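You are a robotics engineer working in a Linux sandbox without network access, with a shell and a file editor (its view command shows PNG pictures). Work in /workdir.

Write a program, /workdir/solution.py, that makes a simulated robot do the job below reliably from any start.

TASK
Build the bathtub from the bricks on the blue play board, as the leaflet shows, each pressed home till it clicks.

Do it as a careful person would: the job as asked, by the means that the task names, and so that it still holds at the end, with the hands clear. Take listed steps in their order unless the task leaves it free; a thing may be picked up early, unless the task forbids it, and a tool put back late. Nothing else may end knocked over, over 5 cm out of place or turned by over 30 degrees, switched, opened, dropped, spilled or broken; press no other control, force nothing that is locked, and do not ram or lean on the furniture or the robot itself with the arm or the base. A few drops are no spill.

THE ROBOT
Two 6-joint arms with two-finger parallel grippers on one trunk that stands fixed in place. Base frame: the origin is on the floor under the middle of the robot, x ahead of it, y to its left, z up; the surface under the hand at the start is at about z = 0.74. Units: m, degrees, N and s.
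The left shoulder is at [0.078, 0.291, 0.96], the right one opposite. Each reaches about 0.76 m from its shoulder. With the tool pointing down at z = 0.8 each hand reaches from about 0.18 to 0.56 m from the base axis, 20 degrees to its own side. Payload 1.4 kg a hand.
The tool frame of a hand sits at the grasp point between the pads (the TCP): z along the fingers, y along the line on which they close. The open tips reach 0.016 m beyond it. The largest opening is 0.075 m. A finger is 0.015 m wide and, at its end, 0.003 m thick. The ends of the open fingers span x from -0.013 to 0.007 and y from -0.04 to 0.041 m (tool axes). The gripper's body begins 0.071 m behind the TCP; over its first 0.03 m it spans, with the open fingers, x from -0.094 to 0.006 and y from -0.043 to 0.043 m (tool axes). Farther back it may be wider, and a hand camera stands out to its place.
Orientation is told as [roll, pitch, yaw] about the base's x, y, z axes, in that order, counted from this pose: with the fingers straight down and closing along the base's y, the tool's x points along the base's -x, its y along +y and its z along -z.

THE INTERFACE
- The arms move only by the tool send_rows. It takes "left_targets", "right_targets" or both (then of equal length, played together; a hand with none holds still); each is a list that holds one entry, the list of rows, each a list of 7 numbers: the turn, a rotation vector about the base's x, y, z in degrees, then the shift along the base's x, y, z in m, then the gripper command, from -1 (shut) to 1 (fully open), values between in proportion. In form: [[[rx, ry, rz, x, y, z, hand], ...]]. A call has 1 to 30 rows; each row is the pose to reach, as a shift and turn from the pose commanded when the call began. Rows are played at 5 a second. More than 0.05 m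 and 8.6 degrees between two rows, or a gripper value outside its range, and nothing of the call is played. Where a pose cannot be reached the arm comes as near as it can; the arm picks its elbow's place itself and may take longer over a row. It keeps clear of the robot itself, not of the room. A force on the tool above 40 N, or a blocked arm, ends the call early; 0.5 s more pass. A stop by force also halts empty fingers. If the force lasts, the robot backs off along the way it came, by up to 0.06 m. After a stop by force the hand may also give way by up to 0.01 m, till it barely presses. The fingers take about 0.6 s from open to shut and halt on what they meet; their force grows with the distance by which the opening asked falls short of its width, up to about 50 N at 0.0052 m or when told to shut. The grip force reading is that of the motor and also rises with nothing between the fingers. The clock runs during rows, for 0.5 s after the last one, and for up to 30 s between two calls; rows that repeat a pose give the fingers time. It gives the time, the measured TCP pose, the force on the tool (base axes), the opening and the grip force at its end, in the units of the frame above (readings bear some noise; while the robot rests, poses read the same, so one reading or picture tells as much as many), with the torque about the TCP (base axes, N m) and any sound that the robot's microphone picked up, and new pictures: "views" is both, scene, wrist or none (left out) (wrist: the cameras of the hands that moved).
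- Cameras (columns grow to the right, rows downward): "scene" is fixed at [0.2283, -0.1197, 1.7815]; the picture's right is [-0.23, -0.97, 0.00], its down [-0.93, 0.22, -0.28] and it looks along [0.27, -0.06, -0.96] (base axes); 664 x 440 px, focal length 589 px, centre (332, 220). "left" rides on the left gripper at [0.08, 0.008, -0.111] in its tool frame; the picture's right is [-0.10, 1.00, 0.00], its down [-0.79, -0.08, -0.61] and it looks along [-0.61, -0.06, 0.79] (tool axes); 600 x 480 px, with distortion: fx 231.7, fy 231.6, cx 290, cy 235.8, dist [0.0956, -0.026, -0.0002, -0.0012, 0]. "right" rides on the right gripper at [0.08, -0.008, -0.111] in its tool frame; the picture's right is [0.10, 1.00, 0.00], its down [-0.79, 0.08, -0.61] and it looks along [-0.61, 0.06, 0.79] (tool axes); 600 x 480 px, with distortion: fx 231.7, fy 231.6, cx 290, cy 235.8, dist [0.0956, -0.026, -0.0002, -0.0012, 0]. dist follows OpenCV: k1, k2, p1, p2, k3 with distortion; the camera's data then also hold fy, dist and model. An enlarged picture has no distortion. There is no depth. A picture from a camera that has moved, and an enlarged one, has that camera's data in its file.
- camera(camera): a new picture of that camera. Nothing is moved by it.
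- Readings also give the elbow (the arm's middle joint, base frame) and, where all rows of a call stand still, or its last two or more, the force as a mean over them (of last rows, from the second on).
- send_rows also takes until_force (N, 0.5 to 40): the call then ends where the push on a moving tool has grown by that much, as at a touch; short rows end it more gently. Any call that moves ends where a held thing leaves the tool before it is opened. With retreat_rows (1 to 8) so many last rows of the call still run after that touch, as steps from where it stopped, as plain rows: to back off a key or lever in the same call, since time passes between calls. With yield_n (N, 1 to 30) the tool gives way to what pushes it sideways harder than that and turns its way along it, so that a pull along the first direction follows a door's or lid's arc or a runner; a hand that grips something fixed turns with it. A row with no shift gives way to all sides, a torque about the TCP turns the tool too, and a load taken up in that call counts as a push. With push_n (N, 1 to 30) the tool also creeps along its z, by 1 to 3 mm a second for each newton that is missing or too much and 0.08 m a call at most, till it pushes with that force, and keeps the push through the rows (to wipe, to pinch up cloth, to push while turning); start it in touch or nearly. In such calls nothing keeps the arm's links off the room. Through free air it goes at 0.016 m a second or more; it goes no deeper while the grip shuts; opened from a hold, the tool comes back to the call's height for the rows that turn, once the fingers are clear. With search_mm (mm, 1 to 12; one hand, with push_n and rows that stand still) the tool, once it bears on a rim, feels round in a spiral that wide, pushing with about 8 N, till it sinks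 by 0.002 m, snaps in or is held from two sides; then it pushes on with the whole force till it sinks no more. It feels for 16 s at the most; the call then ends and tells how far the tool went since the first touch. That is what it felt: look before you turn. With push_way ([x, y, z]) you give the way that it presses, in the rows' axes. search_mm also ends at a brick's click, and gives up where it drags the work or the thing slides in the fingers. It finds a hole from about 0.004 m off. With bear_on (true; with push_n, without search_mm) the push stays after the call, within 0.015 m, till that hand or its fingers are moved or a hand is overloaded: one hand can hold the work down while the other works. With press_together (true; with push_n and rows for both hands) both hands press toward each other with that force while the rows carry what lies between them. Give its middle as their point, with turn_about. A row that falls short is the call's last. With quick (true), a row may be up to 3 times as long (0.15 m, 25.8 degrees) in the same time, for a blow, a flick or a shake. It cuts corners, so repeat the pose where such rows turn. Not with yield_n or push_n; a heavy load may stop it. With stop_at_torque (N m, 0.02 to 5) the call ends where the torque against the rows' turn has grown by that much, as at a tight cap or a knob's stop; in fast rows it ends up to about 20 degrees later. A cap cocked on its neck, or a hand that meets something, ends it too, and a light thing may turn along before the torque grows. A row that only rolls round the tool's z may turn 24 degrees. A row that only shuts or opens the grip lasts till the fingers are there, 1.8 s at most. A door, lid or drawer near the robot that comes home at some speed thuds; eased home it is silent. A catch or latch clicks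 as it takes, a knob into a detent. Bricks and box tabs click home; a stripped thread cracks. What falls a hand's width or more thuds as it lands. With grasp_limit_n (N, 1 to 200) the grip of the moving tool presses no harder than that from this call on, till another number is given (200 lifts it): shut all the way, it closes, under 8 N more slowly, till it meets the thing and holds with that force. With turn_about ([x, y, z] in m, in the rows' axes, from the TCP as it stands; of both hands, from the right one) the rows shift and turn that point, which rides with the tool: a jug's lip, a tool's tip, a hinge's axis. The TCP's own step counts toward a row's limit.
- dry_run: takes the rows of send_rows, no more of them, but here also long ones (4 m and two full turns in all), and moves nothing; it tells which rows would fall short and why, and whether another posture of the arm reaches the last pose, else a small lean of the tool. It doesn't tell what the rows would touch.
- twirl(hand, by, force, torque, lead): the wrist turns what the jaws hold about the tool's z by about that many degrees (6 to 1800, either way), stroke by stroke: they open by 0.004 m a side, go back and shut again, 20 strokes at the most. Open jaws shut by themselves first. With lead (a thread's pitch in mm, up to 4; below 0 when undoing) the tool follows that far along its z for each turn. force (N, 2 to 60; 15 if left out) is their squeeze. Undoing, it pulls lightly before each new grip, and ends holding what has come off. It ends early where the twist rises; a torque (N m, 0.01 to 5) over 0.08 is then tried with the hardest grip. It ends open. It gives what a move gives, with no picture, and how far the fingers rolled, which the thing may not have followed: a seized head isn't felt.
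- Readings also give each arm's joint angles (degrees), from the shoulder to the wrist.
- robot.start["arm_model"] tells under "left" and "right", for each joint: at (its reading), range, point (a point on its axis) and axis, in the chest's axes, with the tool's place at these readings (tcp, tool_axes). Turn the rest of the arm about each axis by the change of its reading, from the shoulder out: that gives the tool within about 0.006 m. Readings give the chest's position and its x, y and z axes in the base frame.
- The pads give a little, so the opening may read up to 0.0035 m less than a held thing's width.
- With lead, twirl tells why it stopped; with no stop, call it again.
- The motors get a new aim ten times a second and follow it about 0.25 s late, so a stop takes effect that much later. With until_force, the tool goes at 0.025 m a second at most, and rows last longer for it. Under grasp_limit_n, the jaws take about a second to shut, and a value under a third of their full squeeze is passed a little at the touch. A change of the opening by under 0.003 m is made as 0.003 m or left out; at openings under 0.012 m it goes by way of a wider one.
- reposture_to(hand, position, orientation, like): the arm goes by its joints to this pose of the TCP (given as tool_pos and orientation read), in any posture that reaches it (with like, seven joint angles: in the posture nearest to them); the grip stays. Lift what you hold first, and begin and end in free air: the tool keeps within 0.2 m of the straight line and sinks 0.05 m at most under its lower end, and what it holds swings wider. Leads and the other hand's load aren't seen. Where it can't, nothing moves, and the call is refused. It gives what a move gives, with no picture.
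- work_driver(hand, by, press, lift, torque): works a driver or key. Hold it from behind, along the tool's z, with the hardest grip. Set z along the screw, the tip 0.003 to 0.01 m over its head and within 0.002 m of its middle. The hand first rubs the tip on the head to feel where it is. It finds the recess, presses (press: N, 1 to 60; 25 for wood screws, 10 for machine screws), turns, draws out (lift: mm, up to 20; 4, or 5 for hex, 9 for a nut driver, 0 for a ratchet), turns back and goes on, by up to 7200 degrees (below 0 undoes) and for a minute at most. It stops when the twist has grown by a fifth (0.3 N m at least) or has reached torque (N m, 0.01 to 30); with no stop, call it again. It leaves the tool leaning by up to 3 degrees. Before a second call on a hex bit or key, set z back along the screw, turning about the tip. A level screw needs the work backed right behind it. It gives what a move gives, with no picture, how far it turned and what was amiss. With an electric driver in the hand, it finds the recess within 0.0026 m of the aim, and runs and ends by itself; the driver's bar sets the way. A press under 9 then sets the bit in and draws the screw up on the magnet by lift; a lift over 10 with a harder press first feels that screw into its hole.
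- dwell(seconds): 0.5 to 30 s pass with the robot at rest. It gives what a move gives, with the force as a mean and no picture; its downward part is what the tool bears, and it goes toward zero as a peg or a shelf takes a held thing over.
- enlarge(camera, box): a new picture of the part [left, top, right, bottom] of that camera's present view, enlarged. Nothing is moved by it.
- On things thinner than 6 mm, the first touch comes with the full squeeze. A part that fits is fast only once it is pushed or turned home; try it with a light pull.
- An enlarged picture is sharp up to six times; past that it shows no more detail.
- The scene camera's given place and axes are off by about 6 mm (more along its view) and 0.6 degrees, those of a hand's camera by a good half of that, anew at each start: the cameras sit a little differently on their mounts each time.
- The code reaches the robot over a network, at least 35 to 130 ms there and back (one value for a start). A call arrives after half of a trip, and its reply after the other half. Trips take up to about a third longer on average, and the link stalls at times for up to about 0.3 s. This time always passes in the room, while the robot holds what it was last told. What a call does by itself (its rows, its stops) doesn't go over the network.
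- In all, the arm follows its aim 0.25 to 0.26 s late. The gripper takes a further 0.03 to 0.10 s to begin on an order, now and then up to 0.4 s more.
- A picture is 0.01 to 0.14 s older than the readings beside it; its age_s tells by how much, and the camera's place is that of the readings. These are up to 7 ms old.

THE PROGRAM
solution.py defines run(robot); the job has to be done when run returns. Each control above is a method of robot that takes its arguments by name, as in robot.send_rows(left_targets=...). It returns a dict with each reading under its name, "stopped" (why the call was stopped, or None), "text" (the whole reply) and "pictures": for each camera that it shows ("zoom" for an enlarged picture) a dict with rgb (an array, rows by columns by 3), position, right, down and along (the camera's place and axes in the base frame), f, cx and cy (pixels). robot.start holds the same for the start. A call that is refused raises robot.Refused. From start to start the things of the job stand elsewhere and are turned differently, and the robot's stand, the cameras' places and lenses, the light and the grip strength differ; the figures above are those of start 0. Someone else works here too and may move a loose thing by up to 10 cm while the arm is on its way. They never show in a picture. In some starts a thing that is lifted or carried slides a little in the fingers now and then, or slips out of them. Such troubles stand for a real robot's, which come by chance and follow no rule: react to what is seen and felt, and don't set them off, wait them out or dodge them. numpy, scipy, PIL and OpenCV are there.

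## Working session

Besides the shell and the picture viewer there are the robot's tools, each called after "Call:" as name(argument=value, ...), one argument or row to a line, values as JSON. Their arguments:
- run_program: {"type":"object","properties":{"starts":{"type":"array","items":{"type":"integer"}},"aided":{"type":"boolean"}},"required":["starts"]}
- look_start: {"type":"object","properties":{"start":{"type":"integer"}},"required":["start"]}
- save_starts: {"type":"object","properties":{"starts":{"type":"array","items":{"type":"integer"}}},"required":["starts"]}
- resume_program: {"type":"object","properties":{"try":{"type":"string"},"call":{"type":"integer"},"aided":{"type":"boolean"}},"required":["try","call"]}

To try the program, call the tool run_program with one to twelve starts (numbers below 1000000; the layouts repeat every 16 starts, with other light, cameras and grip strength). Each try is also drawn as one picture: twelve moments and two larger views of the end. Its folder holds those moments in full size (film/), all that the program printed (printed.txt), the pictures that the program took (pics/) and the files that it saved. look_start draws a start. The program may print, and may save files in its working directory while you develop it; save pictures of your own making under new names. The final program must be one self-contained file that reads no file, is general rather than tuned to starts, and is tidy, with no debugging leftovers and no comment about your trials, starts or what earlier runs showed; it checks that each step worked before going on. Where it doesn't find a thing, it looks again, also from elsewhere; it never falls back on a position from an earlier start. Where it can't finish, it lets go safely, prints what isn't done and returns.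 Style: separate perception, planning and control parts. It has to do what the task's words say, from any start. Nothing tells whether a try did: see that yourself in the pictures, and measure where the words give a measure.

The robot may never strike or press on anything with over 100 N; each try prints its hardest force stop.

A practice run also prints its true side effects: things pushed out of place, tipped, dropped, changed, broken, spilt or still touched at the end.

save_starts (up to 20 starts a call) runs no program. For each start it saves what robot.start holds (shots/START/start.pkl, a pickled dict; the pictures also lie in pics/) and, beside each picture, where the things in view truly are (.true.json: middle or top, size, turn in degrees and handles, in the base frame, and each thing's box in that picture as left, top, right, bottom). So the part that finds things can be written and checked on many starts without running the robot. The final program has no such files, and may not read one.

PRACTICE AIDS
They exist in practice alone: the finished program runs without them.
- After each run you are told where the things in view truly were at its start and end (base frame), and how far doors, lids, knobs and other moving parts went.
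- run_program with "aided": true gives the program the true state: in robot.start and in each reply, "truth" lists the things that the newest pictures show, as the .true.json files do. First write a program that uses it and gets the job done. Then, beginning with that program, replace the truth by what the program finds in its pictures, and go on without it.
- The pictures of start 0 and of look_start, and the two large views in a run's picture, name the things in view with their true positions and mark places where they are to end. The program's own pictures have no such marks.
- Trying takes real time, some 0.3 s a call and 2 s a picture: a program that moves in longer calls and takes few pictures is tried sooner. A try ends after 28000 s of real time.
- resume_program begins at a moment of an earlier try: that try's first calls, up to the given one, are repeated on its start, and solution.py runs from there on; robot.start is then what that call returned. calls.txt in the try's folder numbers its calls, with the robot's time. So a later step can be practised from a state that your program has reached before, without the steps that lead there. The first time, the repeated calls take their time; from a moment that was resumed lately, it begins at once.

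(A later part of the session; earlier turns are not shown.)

View /tmp/ends.jpg

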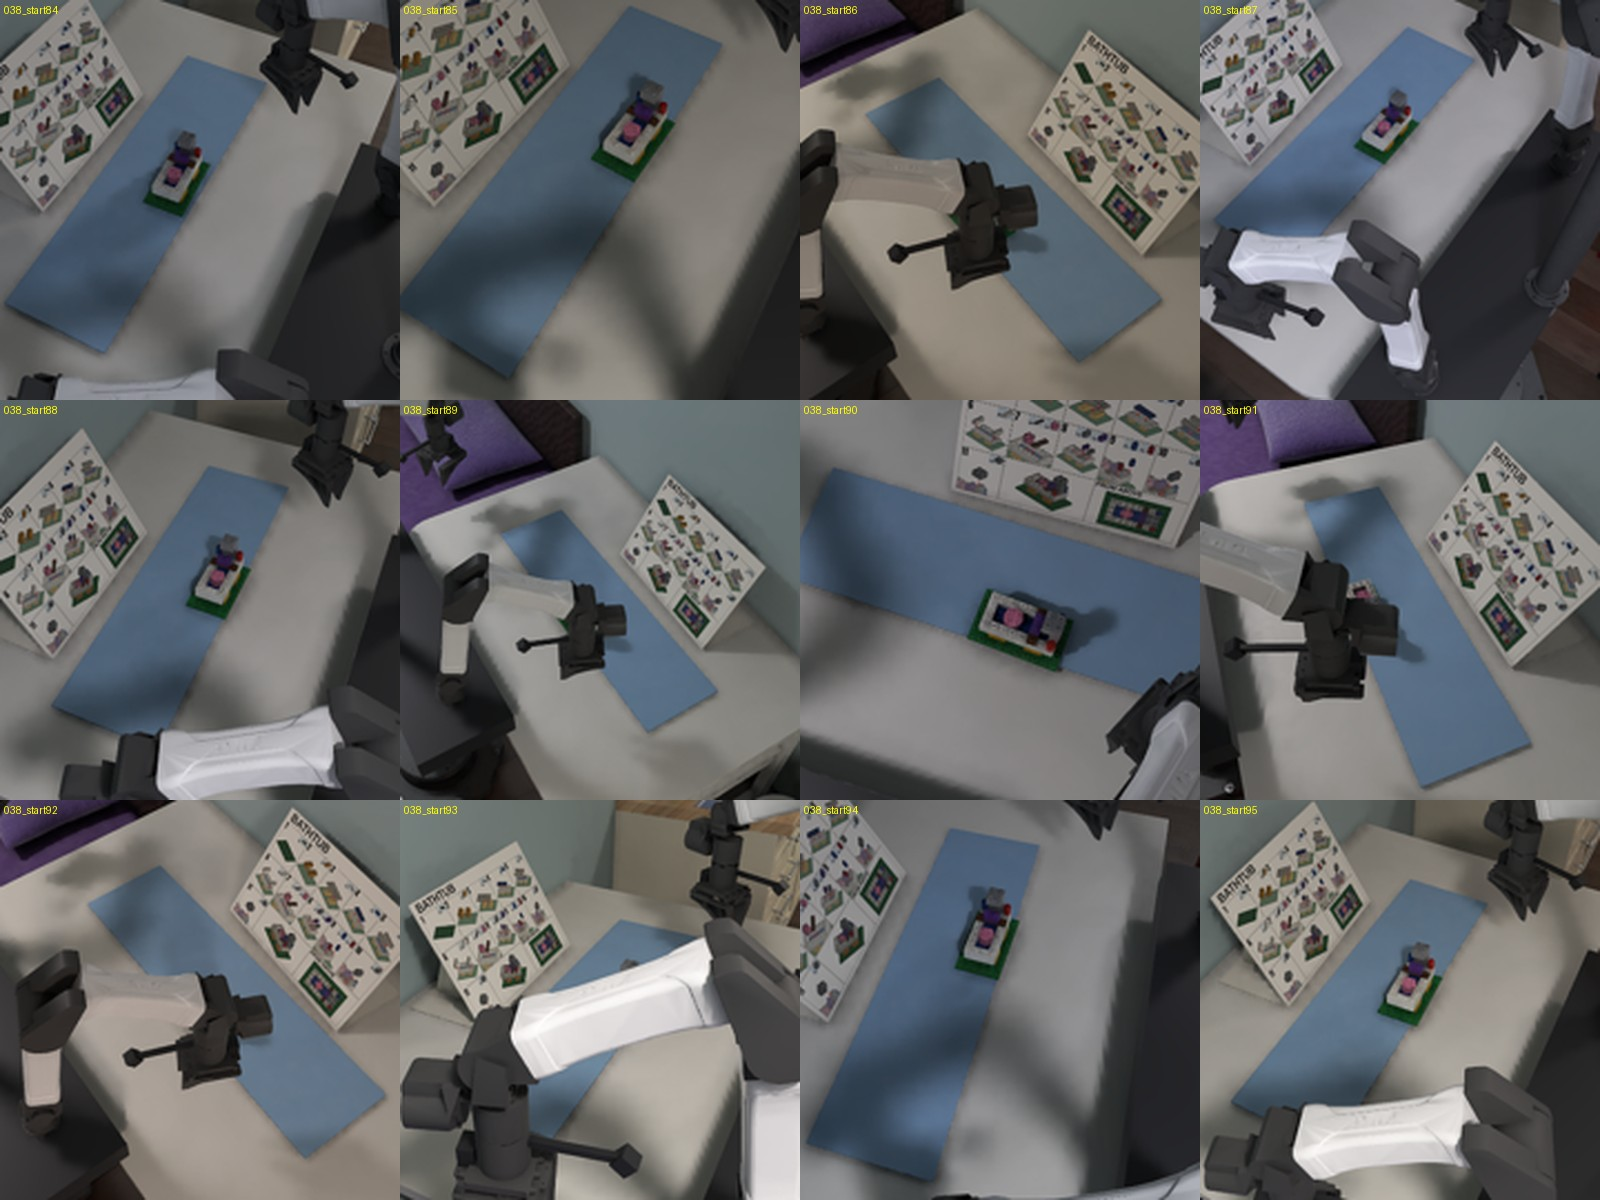

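Call:
run_program(
  starts=[96,97,98,99,100,101,102,103,104,105,106,107],
)

```text
start 96: the program ran to its end; ended at 1039 s after 799 calls; force stops 0; side effects: none; picture: runs/039_start96/film.png
truly, at the start (base frame, m): green base plate middle [0.455, -0.21, 0.753], turned -44.0 degrees; yellow two-by-four brick middle [0.478, -0.082, 0.759], turned -160.0 degrees; yellow two-by-four brick middle [0.464, 0.15, 0.759], turned -89.0 degrees; white two-by-eight building plate middle [0.463, -0.408, 0.753], turned -88.0 degrees; white two-by-eight building plate middle [0.523, 0.024, 0.753], turned 91.0 degrees; blue two-by-three building plate middle [0.485, -0.542, 0.753], turned 78.0 degrees; blue two-by-three building plate middle [0.54, -0.354, 0.753], turned 165.0 degrees; white one-by-six brick middle [0.514, -0.453, 0.759], turned 90.0 degrees; white one-by-six brick middle [0.573, 0.029, 0.759], turned -91.0 degrees; white one-by-four brick middle [0.602, -0.543, 0.759], turned 77.0 degrees; white one-by-four brick middle [0.474, 0.039, 0.759], turned 102.0 degrees; pink round brick middle [0.595, -0.082, 0.759], turned 48.0 degrees; brown one-by-four building plate middle [0.531, 0.133, 0.753], turned 70.0 degrees; purple one-by-two brick middle [0.43, -0.557, 0.756], turned -18.0 degrees; grey one-by-two brick middle [0.464, -0.599, 0.759], turned -14.0 degrees; red round brick middle [0.631, 0.055, 0.759], turned -1.0 degrees
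truly, at the end (base frame, m): green base plate middle [0.483, -0.229, 0.753], turned 89.0 degrees; yellow two-by-four brick middle [0.484, -0.197, 0.766], turned 179.0 degrees; yellow two-by-four brick middle [0.482, -0.261, 0.766], turned -1.0 degrees; white two-by-eight building plate middle [0.467, -0.229, 0.778], turned 89.0 degrees; white two-by-eight building plate middle [0.499, -0.229, 0.778], turned 89.0 degrees; blue two-by-three building plate middle [0.483, -0.253, 0.785], turned 89.0 degrees; blue two-by-three building plate middle [0.484, -0.205, 0.785], turned 89.0 degrees; white one-by-six brick middle [0.507, -0.23, 0.791], turned 89.0 degrees; white one-by-six brick middle [0.459, -0.228, 0.791], turned 89.0 degrees; white one-by-four brick middle [0.482, -0.285, 0.791], turned 179.0 degrees; white one-by-four brick middle [0.485, -0.173, 0.791], turned -1.0 degrees; pink round brick middle [0.484, -0.213, 0.798], turned 89.0 degrees; brown one-by-four building plate middle [0.483, -0.253, 0.804], turned 178.0 degrees; purple one-by-two brick middle [0.483, -0.253, 0.817], turned -2.0 degrees; grey one-by-two brick middle [0.482, -0.285, 0.83], turned -1.0 degrees; red round brick middle [0.458, -0.285, 0.81], turned -32.0 degrees
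Looking again, because the pink 2x2 round brick has slid in the fingers.
The bathtub is built; every brick has clicked home.

start 97: the program ran to its end; ended at 1085 s after 932 calls; force stops 0; side effects: none; picture: runs/039_start97/film.png
truly, at the start (base frame, m): green base plate middle [0.5, -0.173, 0.753], turned -1.0 degrees; yellow two-by-four brick middle [0.639, 0.148, 0.759], turned -91.0 degrees; yellow two-by-four brick middle [0.464, 0.15, 0.759], turned -89.0 degrees; white two-by-eight building plate middle [0.446, -0.429, 0.753], turned -169.0 degrees; white two-by-eight building plate middle [0.523, 0.024, 0.753], turned 91.0 degrees; blue two-by-three building plate middle [0.643, -0.526, 0.753], turned -147.0 degrees; blue two-by-three building plate middle [0.479, -0.532, 0.753], turned 3.0 degrees; white one-by-six brick middle [0.642, -0.351, 0.759], turned 47.0 degrees; white one-by-six brick middle [0.611, 0.005, 0.759], turned -19.0 degrees; white one-by-four brick middle [0.42, -0.602, 0.748], turned -97.0 degrees; white one-by-four brick middle [0.438, 0.077, 0.758], turned -35.0 degrees; pink round brick middle [0.628, -0.093, 0.759], turned -64.0 degrees; brown one-by-four building plate middle [0.516, 0.148, 0.753], turned 88.0 degrees; purple one-by-two brick middle [0.54, -0.35, 0.759], turned -11.0 degrees; grey one-by-two brick middle [0.532, -0.542, 0.759], turned 66.0 degrees; red round brick middle [0.588, 0.06, 0.759], turned -96.0 degrees
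truly, at the end (base frame, m): green base plate middle [0.488, -0.216, 0.753], turned -94.0 degrees; yellow two-by-four brick middle [0.486, -0.248, 0.766], turned 176.0 degrees; yellow two-by-four brick middle [0.49, -0.184, 0.766], turned -4.0 degrees; white two-by-eight building plate middle [0.472, -0.215, 0.778], turned -94.0 degrees; white two-by-eight building plate middle [0.504, -0.217, 0.778], turned 86.0 degrees; blue two-by-three building plate middle [0.486, -0.24, 0.785], turned -94.0 degrees; blue two-by-three building plate middle [0.489, -0.192, 0.785], turned 86.0 degrees; white one-by-six brick middle [0.512, -0.217, 0.791], turned -94.0 degrees; white one-by-six brick middle [0.464, -0.214, 0.791], turned -94.0 degrees; white one-by-four brick middle [0.484, -0.272, 0.791], turned 176.0 degrees; white one-by-four brick middle [0.491, -0.16, 0.791], turned -4.0 degrees; pink round brick middle [0.489, -0.2, 0.798], turned -94.0 degrees; brown one-by-four building plate middle [0.486, -0.24, 0.804], turned 176.0 degrees; purple one-by-two brick middle [0.486, -0.24, 0.817], turned -4.0 degrees; grey one-by-two brick middle [0.484, -0.272, 0.83], turned 176.0 degrees; red round brick middle [0.46, -0.27, 0.81], turned -114.0 degrees
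Looking again, because the white 2x8 plate has slid in the fingers.
Looking again, because the white 1x6 brick is not where it was.
Looking again, because the white 1x6 brick is not where it was.
Looking again, because the red 1x1 round brick has slid in the fingers.
The bathtub is built; every brick has clicked home.

start 98: the program ran to its end; ended at 996 s after 832 calls; force stops 1, the hardest at 40 N; side effects: none; picture: runs/039_start98/film.png
truly, at the start (base frame, m): green base plate middle [0.553, -0.166, 0.753], turned 177.0 degrees; yellow two-by-four brick middle [0.639, 0.248, 0.759], turned -91.0 degrees; yellow two-by-four brick middle [0.464, 0.25, 0.759], turned -89.0 degrees; white two-by-eight building plate middle [0.463, -0.308, 0.753], turned -88.0 degrees; white two-by-eight building plate middle [0.523, 0.124, 0.753], turned 91.0 degrees; blue two-by-three building plate middle [0.548, -0.488, 0.753], turned 103.0 degrees; blue two-by-three building plate middle [0.635, -0.27, 0.753], turned 103.0 degrees; white one-by-six brick middle [0.64, -0.439, 0.759], turned 61.0 degrees; white one-by-six brick middle [0.434, 0.124, 0.758], turned -28.0 degrees; white one-by-four brick middle [0.572, -0.412, 0.759], turned -89.0 degrees; white one-by-four brick middle [0.636, 0.014, 0.759], turned 85.0 degrees; pink round brick middle [0.493, 0.02, 0.759], turned 58.0 degrees; brown one-by-four building plate middle [0.51, 0.233, 0.753], turned 95.0 degrees; purple one-by-two brick middle [0.523, -0.299, 0.759], turned 58.0 degrees; grey one-by-two brick middle [0.492, -0.503, 0.759], turned -22.0 degrees; red round brick middle [0.622, 0.162, 0.759], turned -74.0 degrees
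truly, at the end (base frame, m): green base plate middle [0.484, -0.177, 0.753], turned 92.0 degrees; yellow two-by-four brick middle [0.486, -0.209, 0.766], turned -178.0 degrees; yellow two-by-four brick middle [0.483, -0.145, 0.766], turned -178.0 degrees; white two-by-eight building plate middle [0.468, -0.178, 0.778], turned -88.0 degrees; white two-by-eight building plate middle [0.5, -0.177, 0.778], turned 92.0 degrees; blue two-by-three building plate middle [0.485, -0.201, 0.785], turned -88.0 degrees; blue two-by-three building plate middle [0.483, -0.153, 0.785], turned 92.0 degrees; white one-by-six brick middle [0.46, -0.178, 0.791], turned -88.0 degrees; white one-by-six brick middle [0.508, -0.176, 0.791], turned -88.0 degrees; white one-by-four brick middle [0.482, -0.121, 0.791], turned -178.0 degrees; white one-by-four brick middle [0.487, -0.233, 0.791], turned 2.0 degrees; pink round brick middle [0.484, -0.161, 0.798], turned -88.0 degrees; brown one-by-four building plate middle [0.485, -0.201, 0.804], turned -178.0 degrees; purple one-by-two brick middle [0.485, -0.201, 0.817], turned 3.0 degrees; grey one-by-two brick middle [0.487, -0.233, 0.81], turned 3.0 degrees; red round brick middle [0.463, -0.234, 0.81], turned -133.0 degrees
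The bathtub is built; every brick has clicked home.

start 99: the program ran to its end; ended at 1092 s after 881 calls; force stops 0; side effects: none; picture: runs/039_start99/film.png
truly, at the start (base frame, m): green base plate middle [0.446, -0.147, 0.753], turned -78.0 degrees; yellow two-by-four brick middle [0.625, 0.213, 0.759], turned 84.0 degrees; yellow two-by-four brick middle [0.494, 0.243, 0.759], turned -26.0 degrees; white two-by-eight building plate middle [0.432, -0.328, 0.752], turned -136.0 degrees; white two-by-eight building plate middle [0.473, 0.065, 0.753], turned 14.0 degrees; blue two-by-three building plate middle [0.588, -0.457, 0.753], turned -15.0 degrees; blue two-by-three building plate middle [0.592, -0.276, 0.753], turned -88.0 degrees; white one-by-six brick middle [0.52, -0.398, 0.759], turned 99.0 degrees; white one-by-six brick middle [0.564, 0.128, 0.759], turned -90.0 degrees; white one-by-four brick middle [0.64, -0.362, 0.759], turned -66.0 degrees; white one-by-four brick middle [0.448, 0.152, 0.759], turned -91.0 degrees; pink round brick middle [0.583, 0.017, 0.759], turned 128.0 degrees; brown one-by-four building plate middle [0.51, 0.169, 0.753], turned -127.0 degrees; purple one-by-two brick middle [0.458, -0.499, 0.759], turned -89.0 degrees; grey one-by-two brick middle [0.582, -0.346, 0.759], turned -143.0 degrees; red round brick middle [0.631, 0.09, 0.759], turned -105.0 degrees
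truly, at the end (base frame, m): green base plate middle [0.483, -0.179, 0.753], turned 87.0 degrees; yellow two-by-four brick middle [0.485, -0.147, 0.766], turned -3.0 degrees; yellow two-by-four brick middle [0.481, -0.211, 0.766], turned -3.0 degrees; white two-by-eight building plate middle [0.467, -0.178, 0.778], turned -93.0 degrees; white two-by-eight building plate middle [0.499, -0.18, 0.778], turned -93.0 degrees; blue two-by-three building plate middle [0.482, -0.203, 0.785], turned 87.0 degrees; blue two-by-three building plate middle [0.484, -0.155, 0.785], turned -93.0 degrees; white one-by-six brick middle [0.507, -0.181, 0.791], turned 87.0 degrees; white one-by-six brick middle [0.459, -0.178, 0.791], turned -93.0 degrees; white one-by-four brick middle [0.486, -0.123, 0.791], turned -3.0 degrees; white one-by-four brick middle [0.48, -0.235, 0.791], turned -3.0 degrees; pink round brick middle [0.484, -0.163, 0.798], turned 87.0 degrees; brown one-by-four building plate middle [0.482, -0.203, 0.804], turned 177.0 degrees; purple one-by-two brick middle [0.482, -0.203, 0.817], turned -3.0 degrees; grey one-by-two brick middle [0.48, -0.235, 0.81], turned 177.0 degrees; red round brick middle [0.456, -0.234, 0.81], turned -167.0 degrees
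Looking again, because the right arm stopped in row 18 (right hand): the held thing left the tool.
Looking again, because the right arm stopped in row 5 (right hand): the held thing left the tool.
Looking again, because no grasp leads on toward setting the brown 1x4 plate.
Looking again, because no grasp leads on toward setting the brown 1x4 plate.
The bathtub is built; every brick has clicked home.

start 100: the program ran to its end; ended at 3073 s after 1952 calls; force stops 1, the hardest at 40 N; side effects: none; picture: runs/039_start100/film.png
truly, at the start (base frame, m): green base plate middle [0.507, -0.221, 0.753], turned 91.0 degrees; yellow two-by-four brick middle [0.449, -0.017, 0.759], turned 98.0 degrees; yellow two-by-four brick middle [0.464, 0.15, 0.759], turned -89.0 degrees; white two-by-eight building plate middle [0.435, -0.401, 0.752], turned 53.0 degrees; white two-by-eight building plate middle [0.523, 0.024, 0.753], turned 91.0 degrees; blue two-by-three building plate middle [0.595, -0.6, 0.753], turned -168.0 degrees; blue two-by-three building plate middle [0.619, -0.341, 0.753], turned -156.0 degrees; white one-by-six brick middle [0.514, -0.453, 0.759], turned 90.0 degrees; white one-by-six brick middle [0.639, -0.029, 0.759], turned 108.0 degrees; white one-by-four brick middle [0.558, -0.479, 0.759], turned -69.0 degrees; white one-by-four brick middle [0.493, -0.095, 0.759], turned -91.0 degrees; pink round brick middle [0.578, 0.018, 0.759], turned -168.0 degrees; brown one-by-four building plate middle [0.516, 0.148, 0.753], turned 88.0 degrees; purple one-by-two brick middle [0.616, -0.481, 0.759], turned 46.0 degrees; grey one-by-two brick middle [0.476, -0.606, 0.759], turned -72.0 degrees; red round brick middle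 [0.592, -0.059, 0.759], turned 72.0 degrees
truly, at the end (base frame, m): green base plate middle [0.498, -0.224, 0.753], turned 91.0 degrees; yellow two-by-four brick middle [0.497, -0.192, 0.766], turned 1.0 degrees; yellow two-by-four brick middle [0.499, -0.256, 0.766], turned 1.0 degrees; white two-by-eight building plate middle [0.482, -0.225, 0.778], turned 91.0 degrees; white two-by-eight building plate middle [0.514, -0.224, 0.778], turned 91.0 degrees; blue two-by-three building plate middle [0.498, -0.248, 0.785], turned -89.0 degrees; blue two-by-three building plate middle [0.497, -0.2, 0.785], turned 91.0 degrees; white one-by-six brick middle [0.522, -0.224, 0.791], turned 91.0 degrees; white one-by-six brick middle [0.474, -0.225, 0.791], turned 91.0 degrees; white one-by-four brick middle [0.499, -0.28, 0.791], turned 1.0 degrees; white one-by-four brick middle [0.497, -0.168, 0.791], turned -179.0 degrees; pink round brick middle [0.498, -0.208, 0.798], turned -179.0 degrees; brown one-by-four building plate middle [0.498, -0.248, 0.804], turned -179.0 degrees; purple one-by-two brick middle [0.498, -0.248, 0.817], turned -179.0 degrees; grey one-by-two brick middle [0.499, -0.28, 0.83], turned -179.0 degrees; red round brick middle [0.475, -0.281, 0.81], turned 71.0 degrees
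Looking again, because the right arm stopped in row 4 (right hand): the held thing left the tool.
Looking again, because the white 1x4 brick has slid in the fingers.
Looking again, because the brown 1x4 plate is not where it was.
Looking again, because the grey 2x2 brick is not in sight.
Looking again, because the grey 2x2 brick is not where it was.
Looking again, because no grasp leads on toward setting the grey 2x2 brick.
Looking again, because no grasp leads on toward setting the grey 2x2 brick.
Looking again, because no grasp leads on toward setting the grey 2x2 brick.
Looking again, because no grasp leads on toward setting the grey 2x2 brick.
Looking again, because no grasp leads on toward setting the grey 2x2 brick.
Looking again, because no grasp leads on toward setting the grey 2x2 brick.
Looking again, because no grasp leads on toward setting the grey 2x2 brick.
Looking again, because no grasp leads on toward setting the grey 2x2 brick.
Looking again, because no grasp leads on toward setting the grey 2x2 brick.
Looking again, because no grasp leads on toward setting the grey 2x2 brick.
Looking again, because the green 6x10 plate is not where it was.
Giving up, because the green 6x10 plate is nowhere to be seen.
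Not set: grey 2x2 brick (step 11)

start 101: the program ran to its end; ended at 1106 s after 903 calls; force stops 3, the hardest at 40 N; side effects: none; picture: runs/039_start101/film.png
truly, at the start (base frame, m): green base plate middle [0.558, -0.147, 0.753], turned 84.0 degrees; yellow two-by-four brick middle [0.639, 0.248, 0.759], turned -91.0 degrees; yellow two-by-four brick middle [0.447, 0.233, 0.759], turned 44.0 degrees; white two-by-eight building plate middle [0.463, -0.308, 0.753], turned -88.0 degrees; white two-by-eight building plate middle [0.523, 0.124, 0.753], turned 91.0 degrees; blue two-by-three building plate middle [0.511, -0.48, 0.753], turned 43.0 degrees; blue two-by-three building plate middle [0.629, -0.474, 0.753], turned 150.0 degrees; white one-by-six brick middle [0.514, -0.353, 0.759], turned 90.0 degrees; white one-by-six brick middle [0.42, 0.128, 0.748], turned 95.0 degrees; white one-by-four brick middle [0.432, -0.456, 0.757], turned 163.0 degrees; white one-by-four brick middle [0.45, 0.04, 0.759], turned -166.0 degrees; pink round brick middle [0.605, 0.015, 0.759], turned -180.0 degrees; brown one-by-four building plate middle [0.547, 0.218, 0.753], turned 8.0 degrees; purple one-by-two brick middle [0.625, -0.368, 0.759], turned 132.0 degrees; grey one-by-two brick middle [0.599, -0.297, 0.759], turned -33.0 degrees; red round brick middle [0.603, 0.175, 0.759], turned -173.0 degrees
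truly, at the end (base frame, m): green base plate middle [0.488, -0.197, 0.753], turned 87.0 degrees; yellow two-by-four brick middle [0.487, -0.229, 0.766], turned 177.0 degrees; yellow two-by-four brick middle [0.49, -0.165, 0.766], turned -3.0 degrees; white two-by-eight building plate middle [0.472, -0.196, 0.778], turned -93.0 degrees; white two-by-eight building plate middle [0.504, -0.198, 0.778], turned 87.0 degrees; blue two-by-three building plate middle [0.489, -0.173, 0.785], turned 87.0 degrees; blue two-by-three building plate middle [0.487, -0.221, 0.785], turned -93.0 degrees; white one-by-six brick middle [0.512, -0.198, 0.791], turned 87.0 degrees; white one-by-six brick middle [0.464, -0.196, 0.791], turned 87.0 degrees; white one-by-four brick middle [0.491, -0.141, 0.791], turned 177.0 degrees; white one-by-four brick middle [0.485, -0.253, 0.791], turned 177.0 degrees; pink round brick middle [0.489, -0.181, 0.798], turned 177.0 degrees; brown one-by-four building plate middle [0.487, -0.221, 0.804], turned -3.0 degrees; purple one-by-two brick middle [0.487, -0.221, 0.817], turned 177.0 degrees; grey one-by-two brick middle [0.485, -0.253, 0.81], turned -3.0 degrees; red round brick middle [0.462, -0.252, 0.81], turned 127.0 degrees
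Looking again, because the white 1x6 brick is not where it was.
The bathtub is built; every brick has clicked home.

start 102: the program ran to its end; ended at 959 s after 750 calls; force stops 2, the hardest at 40 N; side effects: none; picture: runs/039_start102/film.png
truly, at the start (base frame, m): green base plate middle [0.446, -0.262, 0.753], turned -1.0 degrees; yellow two-by-four brick middle [0.639, 0.148, 0.759], turned -91.0 degrees; yellow two-by-four brick middle [0.435, 0.14, 0.757], turned 85.0 degrees; white two-by-eight building plate middle [0.447, -0.407, 0.753], turned -104.0 degrees; white two-by-eight building plate middle [0.523, 0.024, 0.753], turned 91.0 degrees; blue two-by-three building plate middle [0.632, -0.544, 0.753], turned 173.0 degrees; blue two-by-three building plate middle [0.464, -0.556, 0.753], turned -58.0 degrees; white one-by-six brick middle [0.514, -0.453, 0.759], turned 90.0 degrees; white one-by-six brick middle [0.573, 0.029, 0.759], turned -91.0 degrees; white one-by-four brick middle [0.588, -0.426, 0.759], turned -60.0 degrees; white one-by-four brick middle [0.437, -0.046, 0.758], turned 59.0 degrees; pink round brick middle [0.448, 0.022, 0.759], turned 114.0 degrees; brown one-by-four building plate middle [0.608, 0.042, 0.753], turned -91.0 degrees; purple one-by-two brick middle [0.553, -0.574, 0.759], turned -158.0 degrees; grey one-by-two brick middle [0.643, -0.366, 0.759], turned -105.0 degrees; red round brick middle [0.483, 0.101, 0.759], turned -179.0 degrees
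truly, at the end (base frame, m): green base plate middle [0.481, -0.247, 0.753], turned 92.0 degrees; yellow two-by-four brick middle [0.482, -0.279, 0.766], turned -178.0 degrees; yellow two-by-four brick middle [0.48, -0.215, 0.766], turned 2.0 degrees; white two-by-eight building plate middle [0.465, -0.248, 0.778], turned 92.0 degrees; white two-by-eight building plate middle [0.497, -0.247, 0.778], turned 92.0 degrees; blue two-by-three building plate middle [0.482, -0.271, 0.785], turned 92.0 degrees; blue two-by-three building plate middle [0.48, -0.223, 0.785], turned -88.0 degrees; white one-by-six brick middle [0.505, -0.246, 0.791], turned 92.0 degrees; white one-by-six brick middle [0.457, -0.248, 0.791], turned 92.0 degrees; white one-by-four brick middle [0.483, -0.303, 0.791], turned 2.0 degrees; white one-by-four brick middle [0.479, -0.191, 0.791], turned 2.0 degrees; pink round brick middle [0.48, -0.231, 0.798], turned 2.0 degrees; brown one-by-four building plate middle [0.482, -0.271, 0.804], turned -178.0 degrees; purple one-by-two brick middle [0.482, -0.271, 0.817], turned 2.0 degrees; grey one-by-two brick middle [0.483, -0.303, 0.81], turned -178.0 degrees; red round brick middle [0.459, -0.304, 0.81], turned -180.0 degrees
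Looking again, because the yellow 2x4 brick is not where it was.
The bathtub is built; every brick has clicked home.

start 103: the program ran to its end; ended at 961 s after 763 calls; force stops 0; side effects: none; picture: runs/039_start103/film.png
truly, at the start (base frame, m): green base plate middle [0.579, -0.161, 0.753], turned 7.0 degrees; yellow two-by-four brick middle [0.636, 0.199, 0.759], turned -90.0 degrees; yellow two-by-four brick middle [0.484, -0.056, 0.759], turned -178.0 degrees; white two-by-eight building plate middle [0.461, -0.358, 0.753], turned -88.0 degrees; white two-by-eight building plate middle [0.52, 0.074, 0.753], turned 91.0 degrees; blue two-by-three building plate middle [0.472, -0.53, 0.753], turned -111.0 degrees; blue two-by-three building plate middle [0.535, -0.316, 0.753], turned -80.0 degrees; white one-by-six brick middle [0.634, -0.333, 0.759], turned 68.0 degrees; white one-by-six brick middle [0.586, 0.085, 0.759], turned 101.0 degrees; white one-by-four brick middle [0.641, -0.428, 0.759], turned -128.0 degrees; white one-by-four brick middle [0.418, 0.03, 0.748], turned 80.0 degrees; pink round brick middle [0.618, -0.003, 0.759], turned -80.0 degrees; brown one-by-four building plate middle [0.513, 0.199, 0.753], turned 88.0 degrees; purple one-by-two brick middle [0.541, -0.395, 0.759], turned -147.0 degrees; grey one-by-two brick middle [0.62, -0.499, 0.759], turned 4.0 degrees; red round brick middle [0.558, 0.201, 0.759], turned -133.0 degrees
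truly, at the end (base frame, m): green base plate middle [0.48, -0.2, 0.753], turned 91.0 degrees; yellow two-by-four brick middle [0.481, -0.232, 0.766], turned -179.0 degrees; yellow two-by-four brick middle [0.48, -0.168, 0.766], turned -179.0 degrees; white two-by-eight building plate middle [0.464, -0.2, 0.778], turned 91.0 degrees; white two-by-eight building plate middle [0.496, -0.2, 0.778], turned 91.0 degrees; blue two-by-three building plate middle [0.481, -0.224, 0.785], turned -89.0 degrees; blue two-by-three building plate middle [0.48, -0.176, 0.785], turned -89.0 degrees; white one-by-six brick middle [0.504, -0.2, 0.791], turned -89.0 degrees; white one-by-six brick middle [0.456, -0.201, 0.791], turned 91.0 degrees; white one-by-four brick middle [0.481, -0.256, 0.791], turned -179.0 degrees; white one-by-four brick middle [0.479, -0.144, 0.791], turned -179.0 degrees; pink round brick middle [0.48, -0.184, 0.798], turned -89.0 degrees; brown one-by-four building plate middle [0.481, -0.224, 0.804], turned -179.0 degrees; purple one-by-two brick middle [0.481, -0.224, 0.817], turned -179.0 degrees; grey one-by-two brick middle [0.481, -0.256, 0.83], turned 1.0 degrees; red round brick middle [0.457, -0.257, 0.81], turned 63.0 degrees
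Looking again, because the grey 1x2 brick is not where it was.
The bathtub is built; every brick has clicked home.

start 104: the program ran to its end; ended at 939 s after 784 calls; force stops 0; side effects: none; picture: runs/039_start104/film.png
truly, at the start (base frame, m): green base plate middle [0.562, -0.21, 0.753], turned -141.0 degrees; yellow two-by-four brick middle [0.639, 0.148, 0.759], turned -91.0 degrees; yellow two-by-four brick middle [0.437, 0.122, 0.758], turned -16.0 degrees; white two-by-eight building plate middle [0.463, -0.408, 0.753], turned -88.0 degrees; white two-by-eight building plate middle [0.523, 0.024, 0.753], turned 91.0 degrees; blue two-by-three building plate middle [0.596, -0.365, 0.753], turned 35.0 degrees; blue two-by-three building plate middle [0.432, -0.516, 0.75], turned 69.0 degrees; white one-by-six brick middle [0.514, -0.453, 0.759], turned 90.0 degrees; white one-by-six brick middle [0.594, 0.02, 0.759], turned 50.0 degrees; white one-by-four brick middle [0.643, -0.474, 0.759], turned 95.0 degrees; white one-by-four brick middle [0.426, 0.016, 0.748], turned -92.0 degrees; pink round brick middle [0.579, -0.063, 0.759], turned -92.0 degrees; brown one-by-four building plate middle [0.537, 0.165, 0.753], turned 166.0 degrees; purple one-by-two brick middle [0.576, -0.451, 0.759], turned -12.0 degrees; grey one-by-two brick middle [0.466, -0.605, 0.759], turned 111.0 degrees; red round brick middle [0.598, 0.164, 0.759], turned 178.0 degrees
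truly, at the end (base frame, m): green base plate middle [0.48, -0.226, 0.753], turned -92.0 degrees; yellow two-by-four brick middle [0.479, -0.258, 0.766], turned 178.0 degrees; yellow two-by-four brick middle [0.482, -0.194, 0.766], turned 178.0 degrees; white two-by-eight building plate middle [0.464, -0.225, 0.778], turned 88.0 degrees; white two-by-eight building plate middle [0.496, -0.226, 0.778], turned 88.0 degrees; blue two-by-three building plate middle [0.479, -0.25, 0.785], turned 88.0 degrees; blue two-by-three building plate middle [0.481, -0.202, 0.785], turned 88.0 degrees; white one-by-six brick middle [0.504, -0.227, 0.791], turned 88.0 degrees; white one-by-six brick middle [0.456, -0.225, 0.791], turned -92.0 degrees; white one-by-four brick middle [0.478, -0.282, 0.791], turned -2.0 degrees; white one-by-four brick middle [0.483, -0.17, 0.791], turned -2.0 degrees; pink round brick middle [0.481, -0.21, 0.798], turned -92.0 degrees; brown one-by-four building plate middle [0.479, -0.25, 0.804], turned 178.0 degrees; purple one-by-two brick middle [0.479, -0.25, 0.817], turned -2.0 degrees; grey one-by-two brick middle [0.478, -0.282, 0.83], turned 178.0 degrees; red round brick middle [0.454, -0.281, 0.81], turned 13.0 degrees
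The bathtub is built; every brick has clicked home.

start 105: the program ran to its end; ended at 886 s after 748 calls; force stops 0; side effects: none; picture: runs/039_start105/film.png
truly, at the start (base frame, m): green base plate middle [0.552, -0.187, 0.753], turned -121.0 degrees; yellow two-by-four brick middle [0.635, 0.196, 0.759], turned -90.0 degrees; yellow two-by-four brick middle [0.46, 0.195, 0.759], turned -88.0 degrees; white two-by-eight building plate middle [0.467, -0.363, 0.753], turned -87.0 degrees; white two-by-eight building plate middle [0.521, 0.07, 0.753], turned 92.0 degrees; blue two-by-three building plate middle [0.448, -0.533, 0.751], turned 99.0 degrees; blue two-by-three building plate middle [0.585, -0.319, 0.753], turned 94.0 degrees; white one-by-six brick middle [0.519, -0.407, 0.759], turned 91.0 degrees; white one-by-six brick middle [0.631, 0.122, 0.759], turned -3.0 degrees; white one-by-four brick middle [0.598, -0.438, 0.759], turned -29.0 degrees; white one-by-four brick middle [0.573, -0.048, 0.759], turned 88.0 degrees; pink round brick middle [0.617, 0.023, 0.759], turned 29.0 degrees; brown one-by-four building plate middle [0.558, 0.206, 0.753], turned -13.0 degrees; purple one-by-two brick middle [0.512, -0.504, 0.759], turned -151.0 degrees; grey one-by-two brick middle [0.575, -0.549, 0.759], turned 75.0 degrees; red round brick middle [0.456, -0.042, 0.759], turned -45.0 degrees
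truly, at the end (base frame, m): green base plate middle [0.485, -0.197, 0.753], turned -90.0 degrees; yellow two-by-four brick middle [0.485, -0.229, 0.766], turned 180.0 degrees; yellow two-by-four brick middle [0.485, -0.165, 0.766], turned 0.0 degrees; white two-by-eight building plate middle [0.469, -0.197, 0.778], turned 90.0 degrees; white two-by-eight building plate middle [0.501, -0.197, 0.778], turned 90.0 degrees; blue two-by-three building plate middle [0.485, -0.173, 0.785], turned 90.0 degrees; blue two-by-three building plate middle [0.485, -0.221, 0.785], turned 90.0 degrees; white one-by-six brick middle [0.509, -0.197, 0.791], turned 90.0 degrees; white one-by-six brick middle [0.461, -0.197, 0.791], turned -90.0 degrees; white one-by-four brick middle [0.485, -0.253, 0.791], turned 0.0 degrees; white one-by-four brick middle [0.485, -0.141, 0.791], turned 180.0 degrees; pink round brick middle [0.485, -0.181, 0.798], turned 0.0 degrees; brown one-by-four building plate middle [0.485, -0.221, 0.804], turned 180.0 degrees; purple one-by-two brick middle [0.485, -0.221, 0.817], turned 180.0 degrees; grey one-by-two brick middle [0.485, -0.253, 0.83], turned 180.0 degrees; red round brick middle [0.461, -0.253, 0.81], turned -76.0 degrees
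Looking again, because the yellow 2x4 brick is not where it was.
The bathtub is built; every brick has clicked home.

start 106: the program ran to its end; ended at 1547 s after 973 calls; force stops 0; side effects: none; picture: runs/039_start106/film.png
truly, at the start (base frame, m): green base plate middle [0.508, -0.229, 0.753], turned 113.0 degrees; yellow two-by-four brick middle [0.637, 0.096, 0.759], turned -133.0 degrees; yellow two-by-four brick middle [0.469, 0.16, 0.759], turned -90.0 degrees; white two-by-eight building plate middle [0.444, -0.544, 0.753], turned -88.0 degrees; white two-by-eight building plate middle [0.526, 0.033, 0.753], turned 90.0 degrees; blue two-by-three building plate middle [0.605, -0.534, 0.753], turned 96.0 degrees; blue two-by-three building plate middle [0.62, -0.475, 0.753], turned 180.0 degrees; white one-by-six brick middle [0.444, -0.442, 0.759], turned -1.0 degrees; white one-by-six brick middle [0.575, 0.037, 0.759], turned -91.0 degrees; white one-by-four brick middle [0.526, -0.379, 0.759], turned 64.0 degrees; white one-by-four brick middle [0.425, -0.003, 0.748], turned -100.0 degrees; pink round brick middle [0.642, -0.05, 0.759], turned 65.0 degrees; brown one-by-four building plate middle [0.52, 0.157, 0.753], turned 87.0 degrees; purple one-by-two brick middle [0.614, -0.386, 0.759], turned 98.0 degrees; grey one-by-two brick middle [0.514, -0.595, 0.759], turned -175.0 degrees; red round brick middle [0.545, -0.07, 0.759], turned 179.0 degrees
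truly, at the end (base frame, m): green base plate middle [0.455, -0.329, 0.753], turned -177.0 degrees; yellow two-by-four brick middle [0.487, -0.327, 0.766], turned 93.0 degrees; yellow two-by-four brick middle [0.423, -0.331, 0.766], turned -87.0 degrees; white two-by-eight building plate middle [0.454, -0.313, 0.778], turned -177.0 degrees; white two-by-eight building plate middle [0.455, -0.345, 0.778], turned 3.0 degrees; blue two-by-three building plate middle [0.431, -0.33, 0.785], turned 3.0 degrees; blue two-by-three building plate middle [0.479, -0.328, 0.785], turned -177.0 degrees; white one-by-six brick middle [0.456, -0.353, 0.791], turned -177.0 degrees; white one-by-six brick middle [0.453, -0.305, 0.791], turned 3.0 degrees; white one-by-four brick middle [0.511, -0.326, 0.791], turned -87.0 degrees; white one-by-four brick middle [0.434, 0.002, 0.75], turned -88.0 degrees; pink round brick middle [0.642, -0.05, 0.759], turned 65.0 degrees; brown one-by-four building plate middle [0.52, 0.157, 0.753], turned 87.0 degrees; purple one-by-two brick middle [0.614, -0.386, 0.759], turned 98.0 degrees; red round brick middle [0.545, -0.07, 0.759], turned 179.0 degrees; blue round brick middle [0.455, -0.073, 0.759], turned 52.0 degrees
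Looking again, because the white 2x8 plate is not where it was.
Looking again, because the white 1x4 brick is not where it was.
Looking again, because the white 1x4 brick is not where it was.
Looking again, because the white 1x4 brick is not where it was.
Looking again, because no grasp leads on toward setting the white 1x4 brick.
Looking again, because the white 1x4 brick is not where it was.
Looking again, because the white 1x4 brick is not where it was.
Looking again, because the white 1x4 brick is not where it was.
Giving up, because no move leads on.
Not set: white 1x4 brick (step 6), pink 2x2 round brick (step 7), brown 1x4 plate (step 7), purple 1x2 brick (step 8), grey 1x2 brick (step 8), blue 1x1 round brick (step 9), red 1x1 round brick (step 9), grey 1x2 brick (step 10), grey 2x2 brick (step 11)

start 107: the program ran to its end; ended at 1007 s after 817 calls; force stops 0; side effects: none; picture: runs/039_start107/film.png
truly, at the start (base frame, m): green base plate middle [0.524, -0.163, 0.753], turned -172.0 degrees; yellow two-by-four brick middle [0.639, 0.198, 0.759], turned -91.0 degrees; yellow two-by-four brick middle [0.464, 0.2, 0.759], turned -89.0 degrees; white two-by-eight building plate middle [0.463, -0.358, 0.753], turned -88.0 degrees; white two-by-eight building plate middle [0.523, 0.074, 0.753], turned 91.0 degrees; blue two-by-three building plate middle [0.544, -0.533, 0.753], turned -89.0 degrees; blue two-by-three building plate middle [0.632, -0.292, 0.753], turned -124.0 degrees; white one-by-six brick middle [0.464, -0.456, 0.759], turned -178.0 degrees; white one-by-six brick middle [0.632, 0.102, 0.759], turned -143.0 degrees; white one-by-four brick middle [0.634, -0.505, 0.759], turned -109.0 degrees; white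 one-by-four brick middle [0.459, -0.028, 0.759], turned -136.0 degrees; pink round brick middle [0.617, 0.018, 0.759], turned 80.0 degrees; brown one-by-four building plate middle [0.516, 0.198, 0.753], turned 88.0 degrees; purple one-by-two brick middle [0.596, -0.372, 0.759], turned -126.0 degrees; grey one-by-two brick middle [0.433, -0.514, 0.756], turned 45.0 degrees; red round brick middle [0.466, 0.036, 0.759], turned 15.0 degrees
truly, at the end (base frame, m): green base plate middle [0.482, -0.197, 0.753], turned 91.0 degrees; yellow two-by-four brick middle [0.482, -0.229, 0.766], turned -179.0 degrees; yellow two-by-four brick middle [0.481, -0.165, 0.766], turned 1.0 degrees; white two-by-eight building plate middle [0.466, -0.197, 0.778], turned 91.0 degrees; white two-by-eight building plate middle [0.498, -0.196, 0.778], turned 91.0 degrees; blue two-by-three building plate middle [0.482, -0.221, 0.785], turned -89.0 degrees; blue two-by-three building plate middle [0.481, -0.173, 0.785], turned -89.0 degrees; white one-by-six brick middle [0.506, -0.196, 0.791], turned 91.0 degrees; white one-by-six brick middle [0.458, -0.197, 0.791], turned 91.0 degrees; white one-by-four brick middle [0.483, -0.253, 0.791], turned 1.0 degrees; white one-by-four brick middle [0.48, -0.141, 0.791], turned -179.0 degrees; pink round brick middle [0.481, -0.181, 0.798], turned 1.0 degrees; brown one-by-four building plate middle [0.482, -0.221, 0.804], turned -179.0 degrees; purple one-by-two brick middle [0.482, -0.221, 0.817], turned 1.0 degrees; grey one-by-two brick middle [0.483, -0.253, 0.81], turned 1.0 degrees; red round brick middle [0.459, -0.253, 0.81], turned -119.0 degrees
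The bathtub is built; every brick has clicked home.
```

```bash
cd /workdir/runs; ls 039_start100 039_start106; ls 039_start100/pics | wc -l; ls 039_start106/pics | wc -l; ls 039_start100/pics | tail -4; ls 039_start100/film; df -h /workdir | tail -1; wc -l ../dev/g*.py
```

```text
039_start100:
calls.txt
film
film.png
pics
printed.txt
solution.py

039_start106:
calls.txt
film
film.png
pics
printed.txt
solution.py
2170
984
995_zoom.json
995_zoom.png
999_zoom.json
999_zoom.png
00_0s.png
01_84s.png
02_142s.png
03_281s.png
04_534s.png
05_740s.png
06_1018s.png
07_1271s.png
08_1753s.png
09_2423s.png
10_2697s.png
11_3073s.png
/dev/vda        252G   11G   71G  13% /
   100 ../dev/g0_geom.py
   102 ../dev/g0b_bricks.py
   394 ../dev/g1_vision.py
    97 ../dev/g2_kin.py
   608 ../dev/g3_survey.py
   533 ../dev/g4_plan.py
   231 ../dev/g5_arm.py
   506 ../dev/g6_build.py
  2571 total
```

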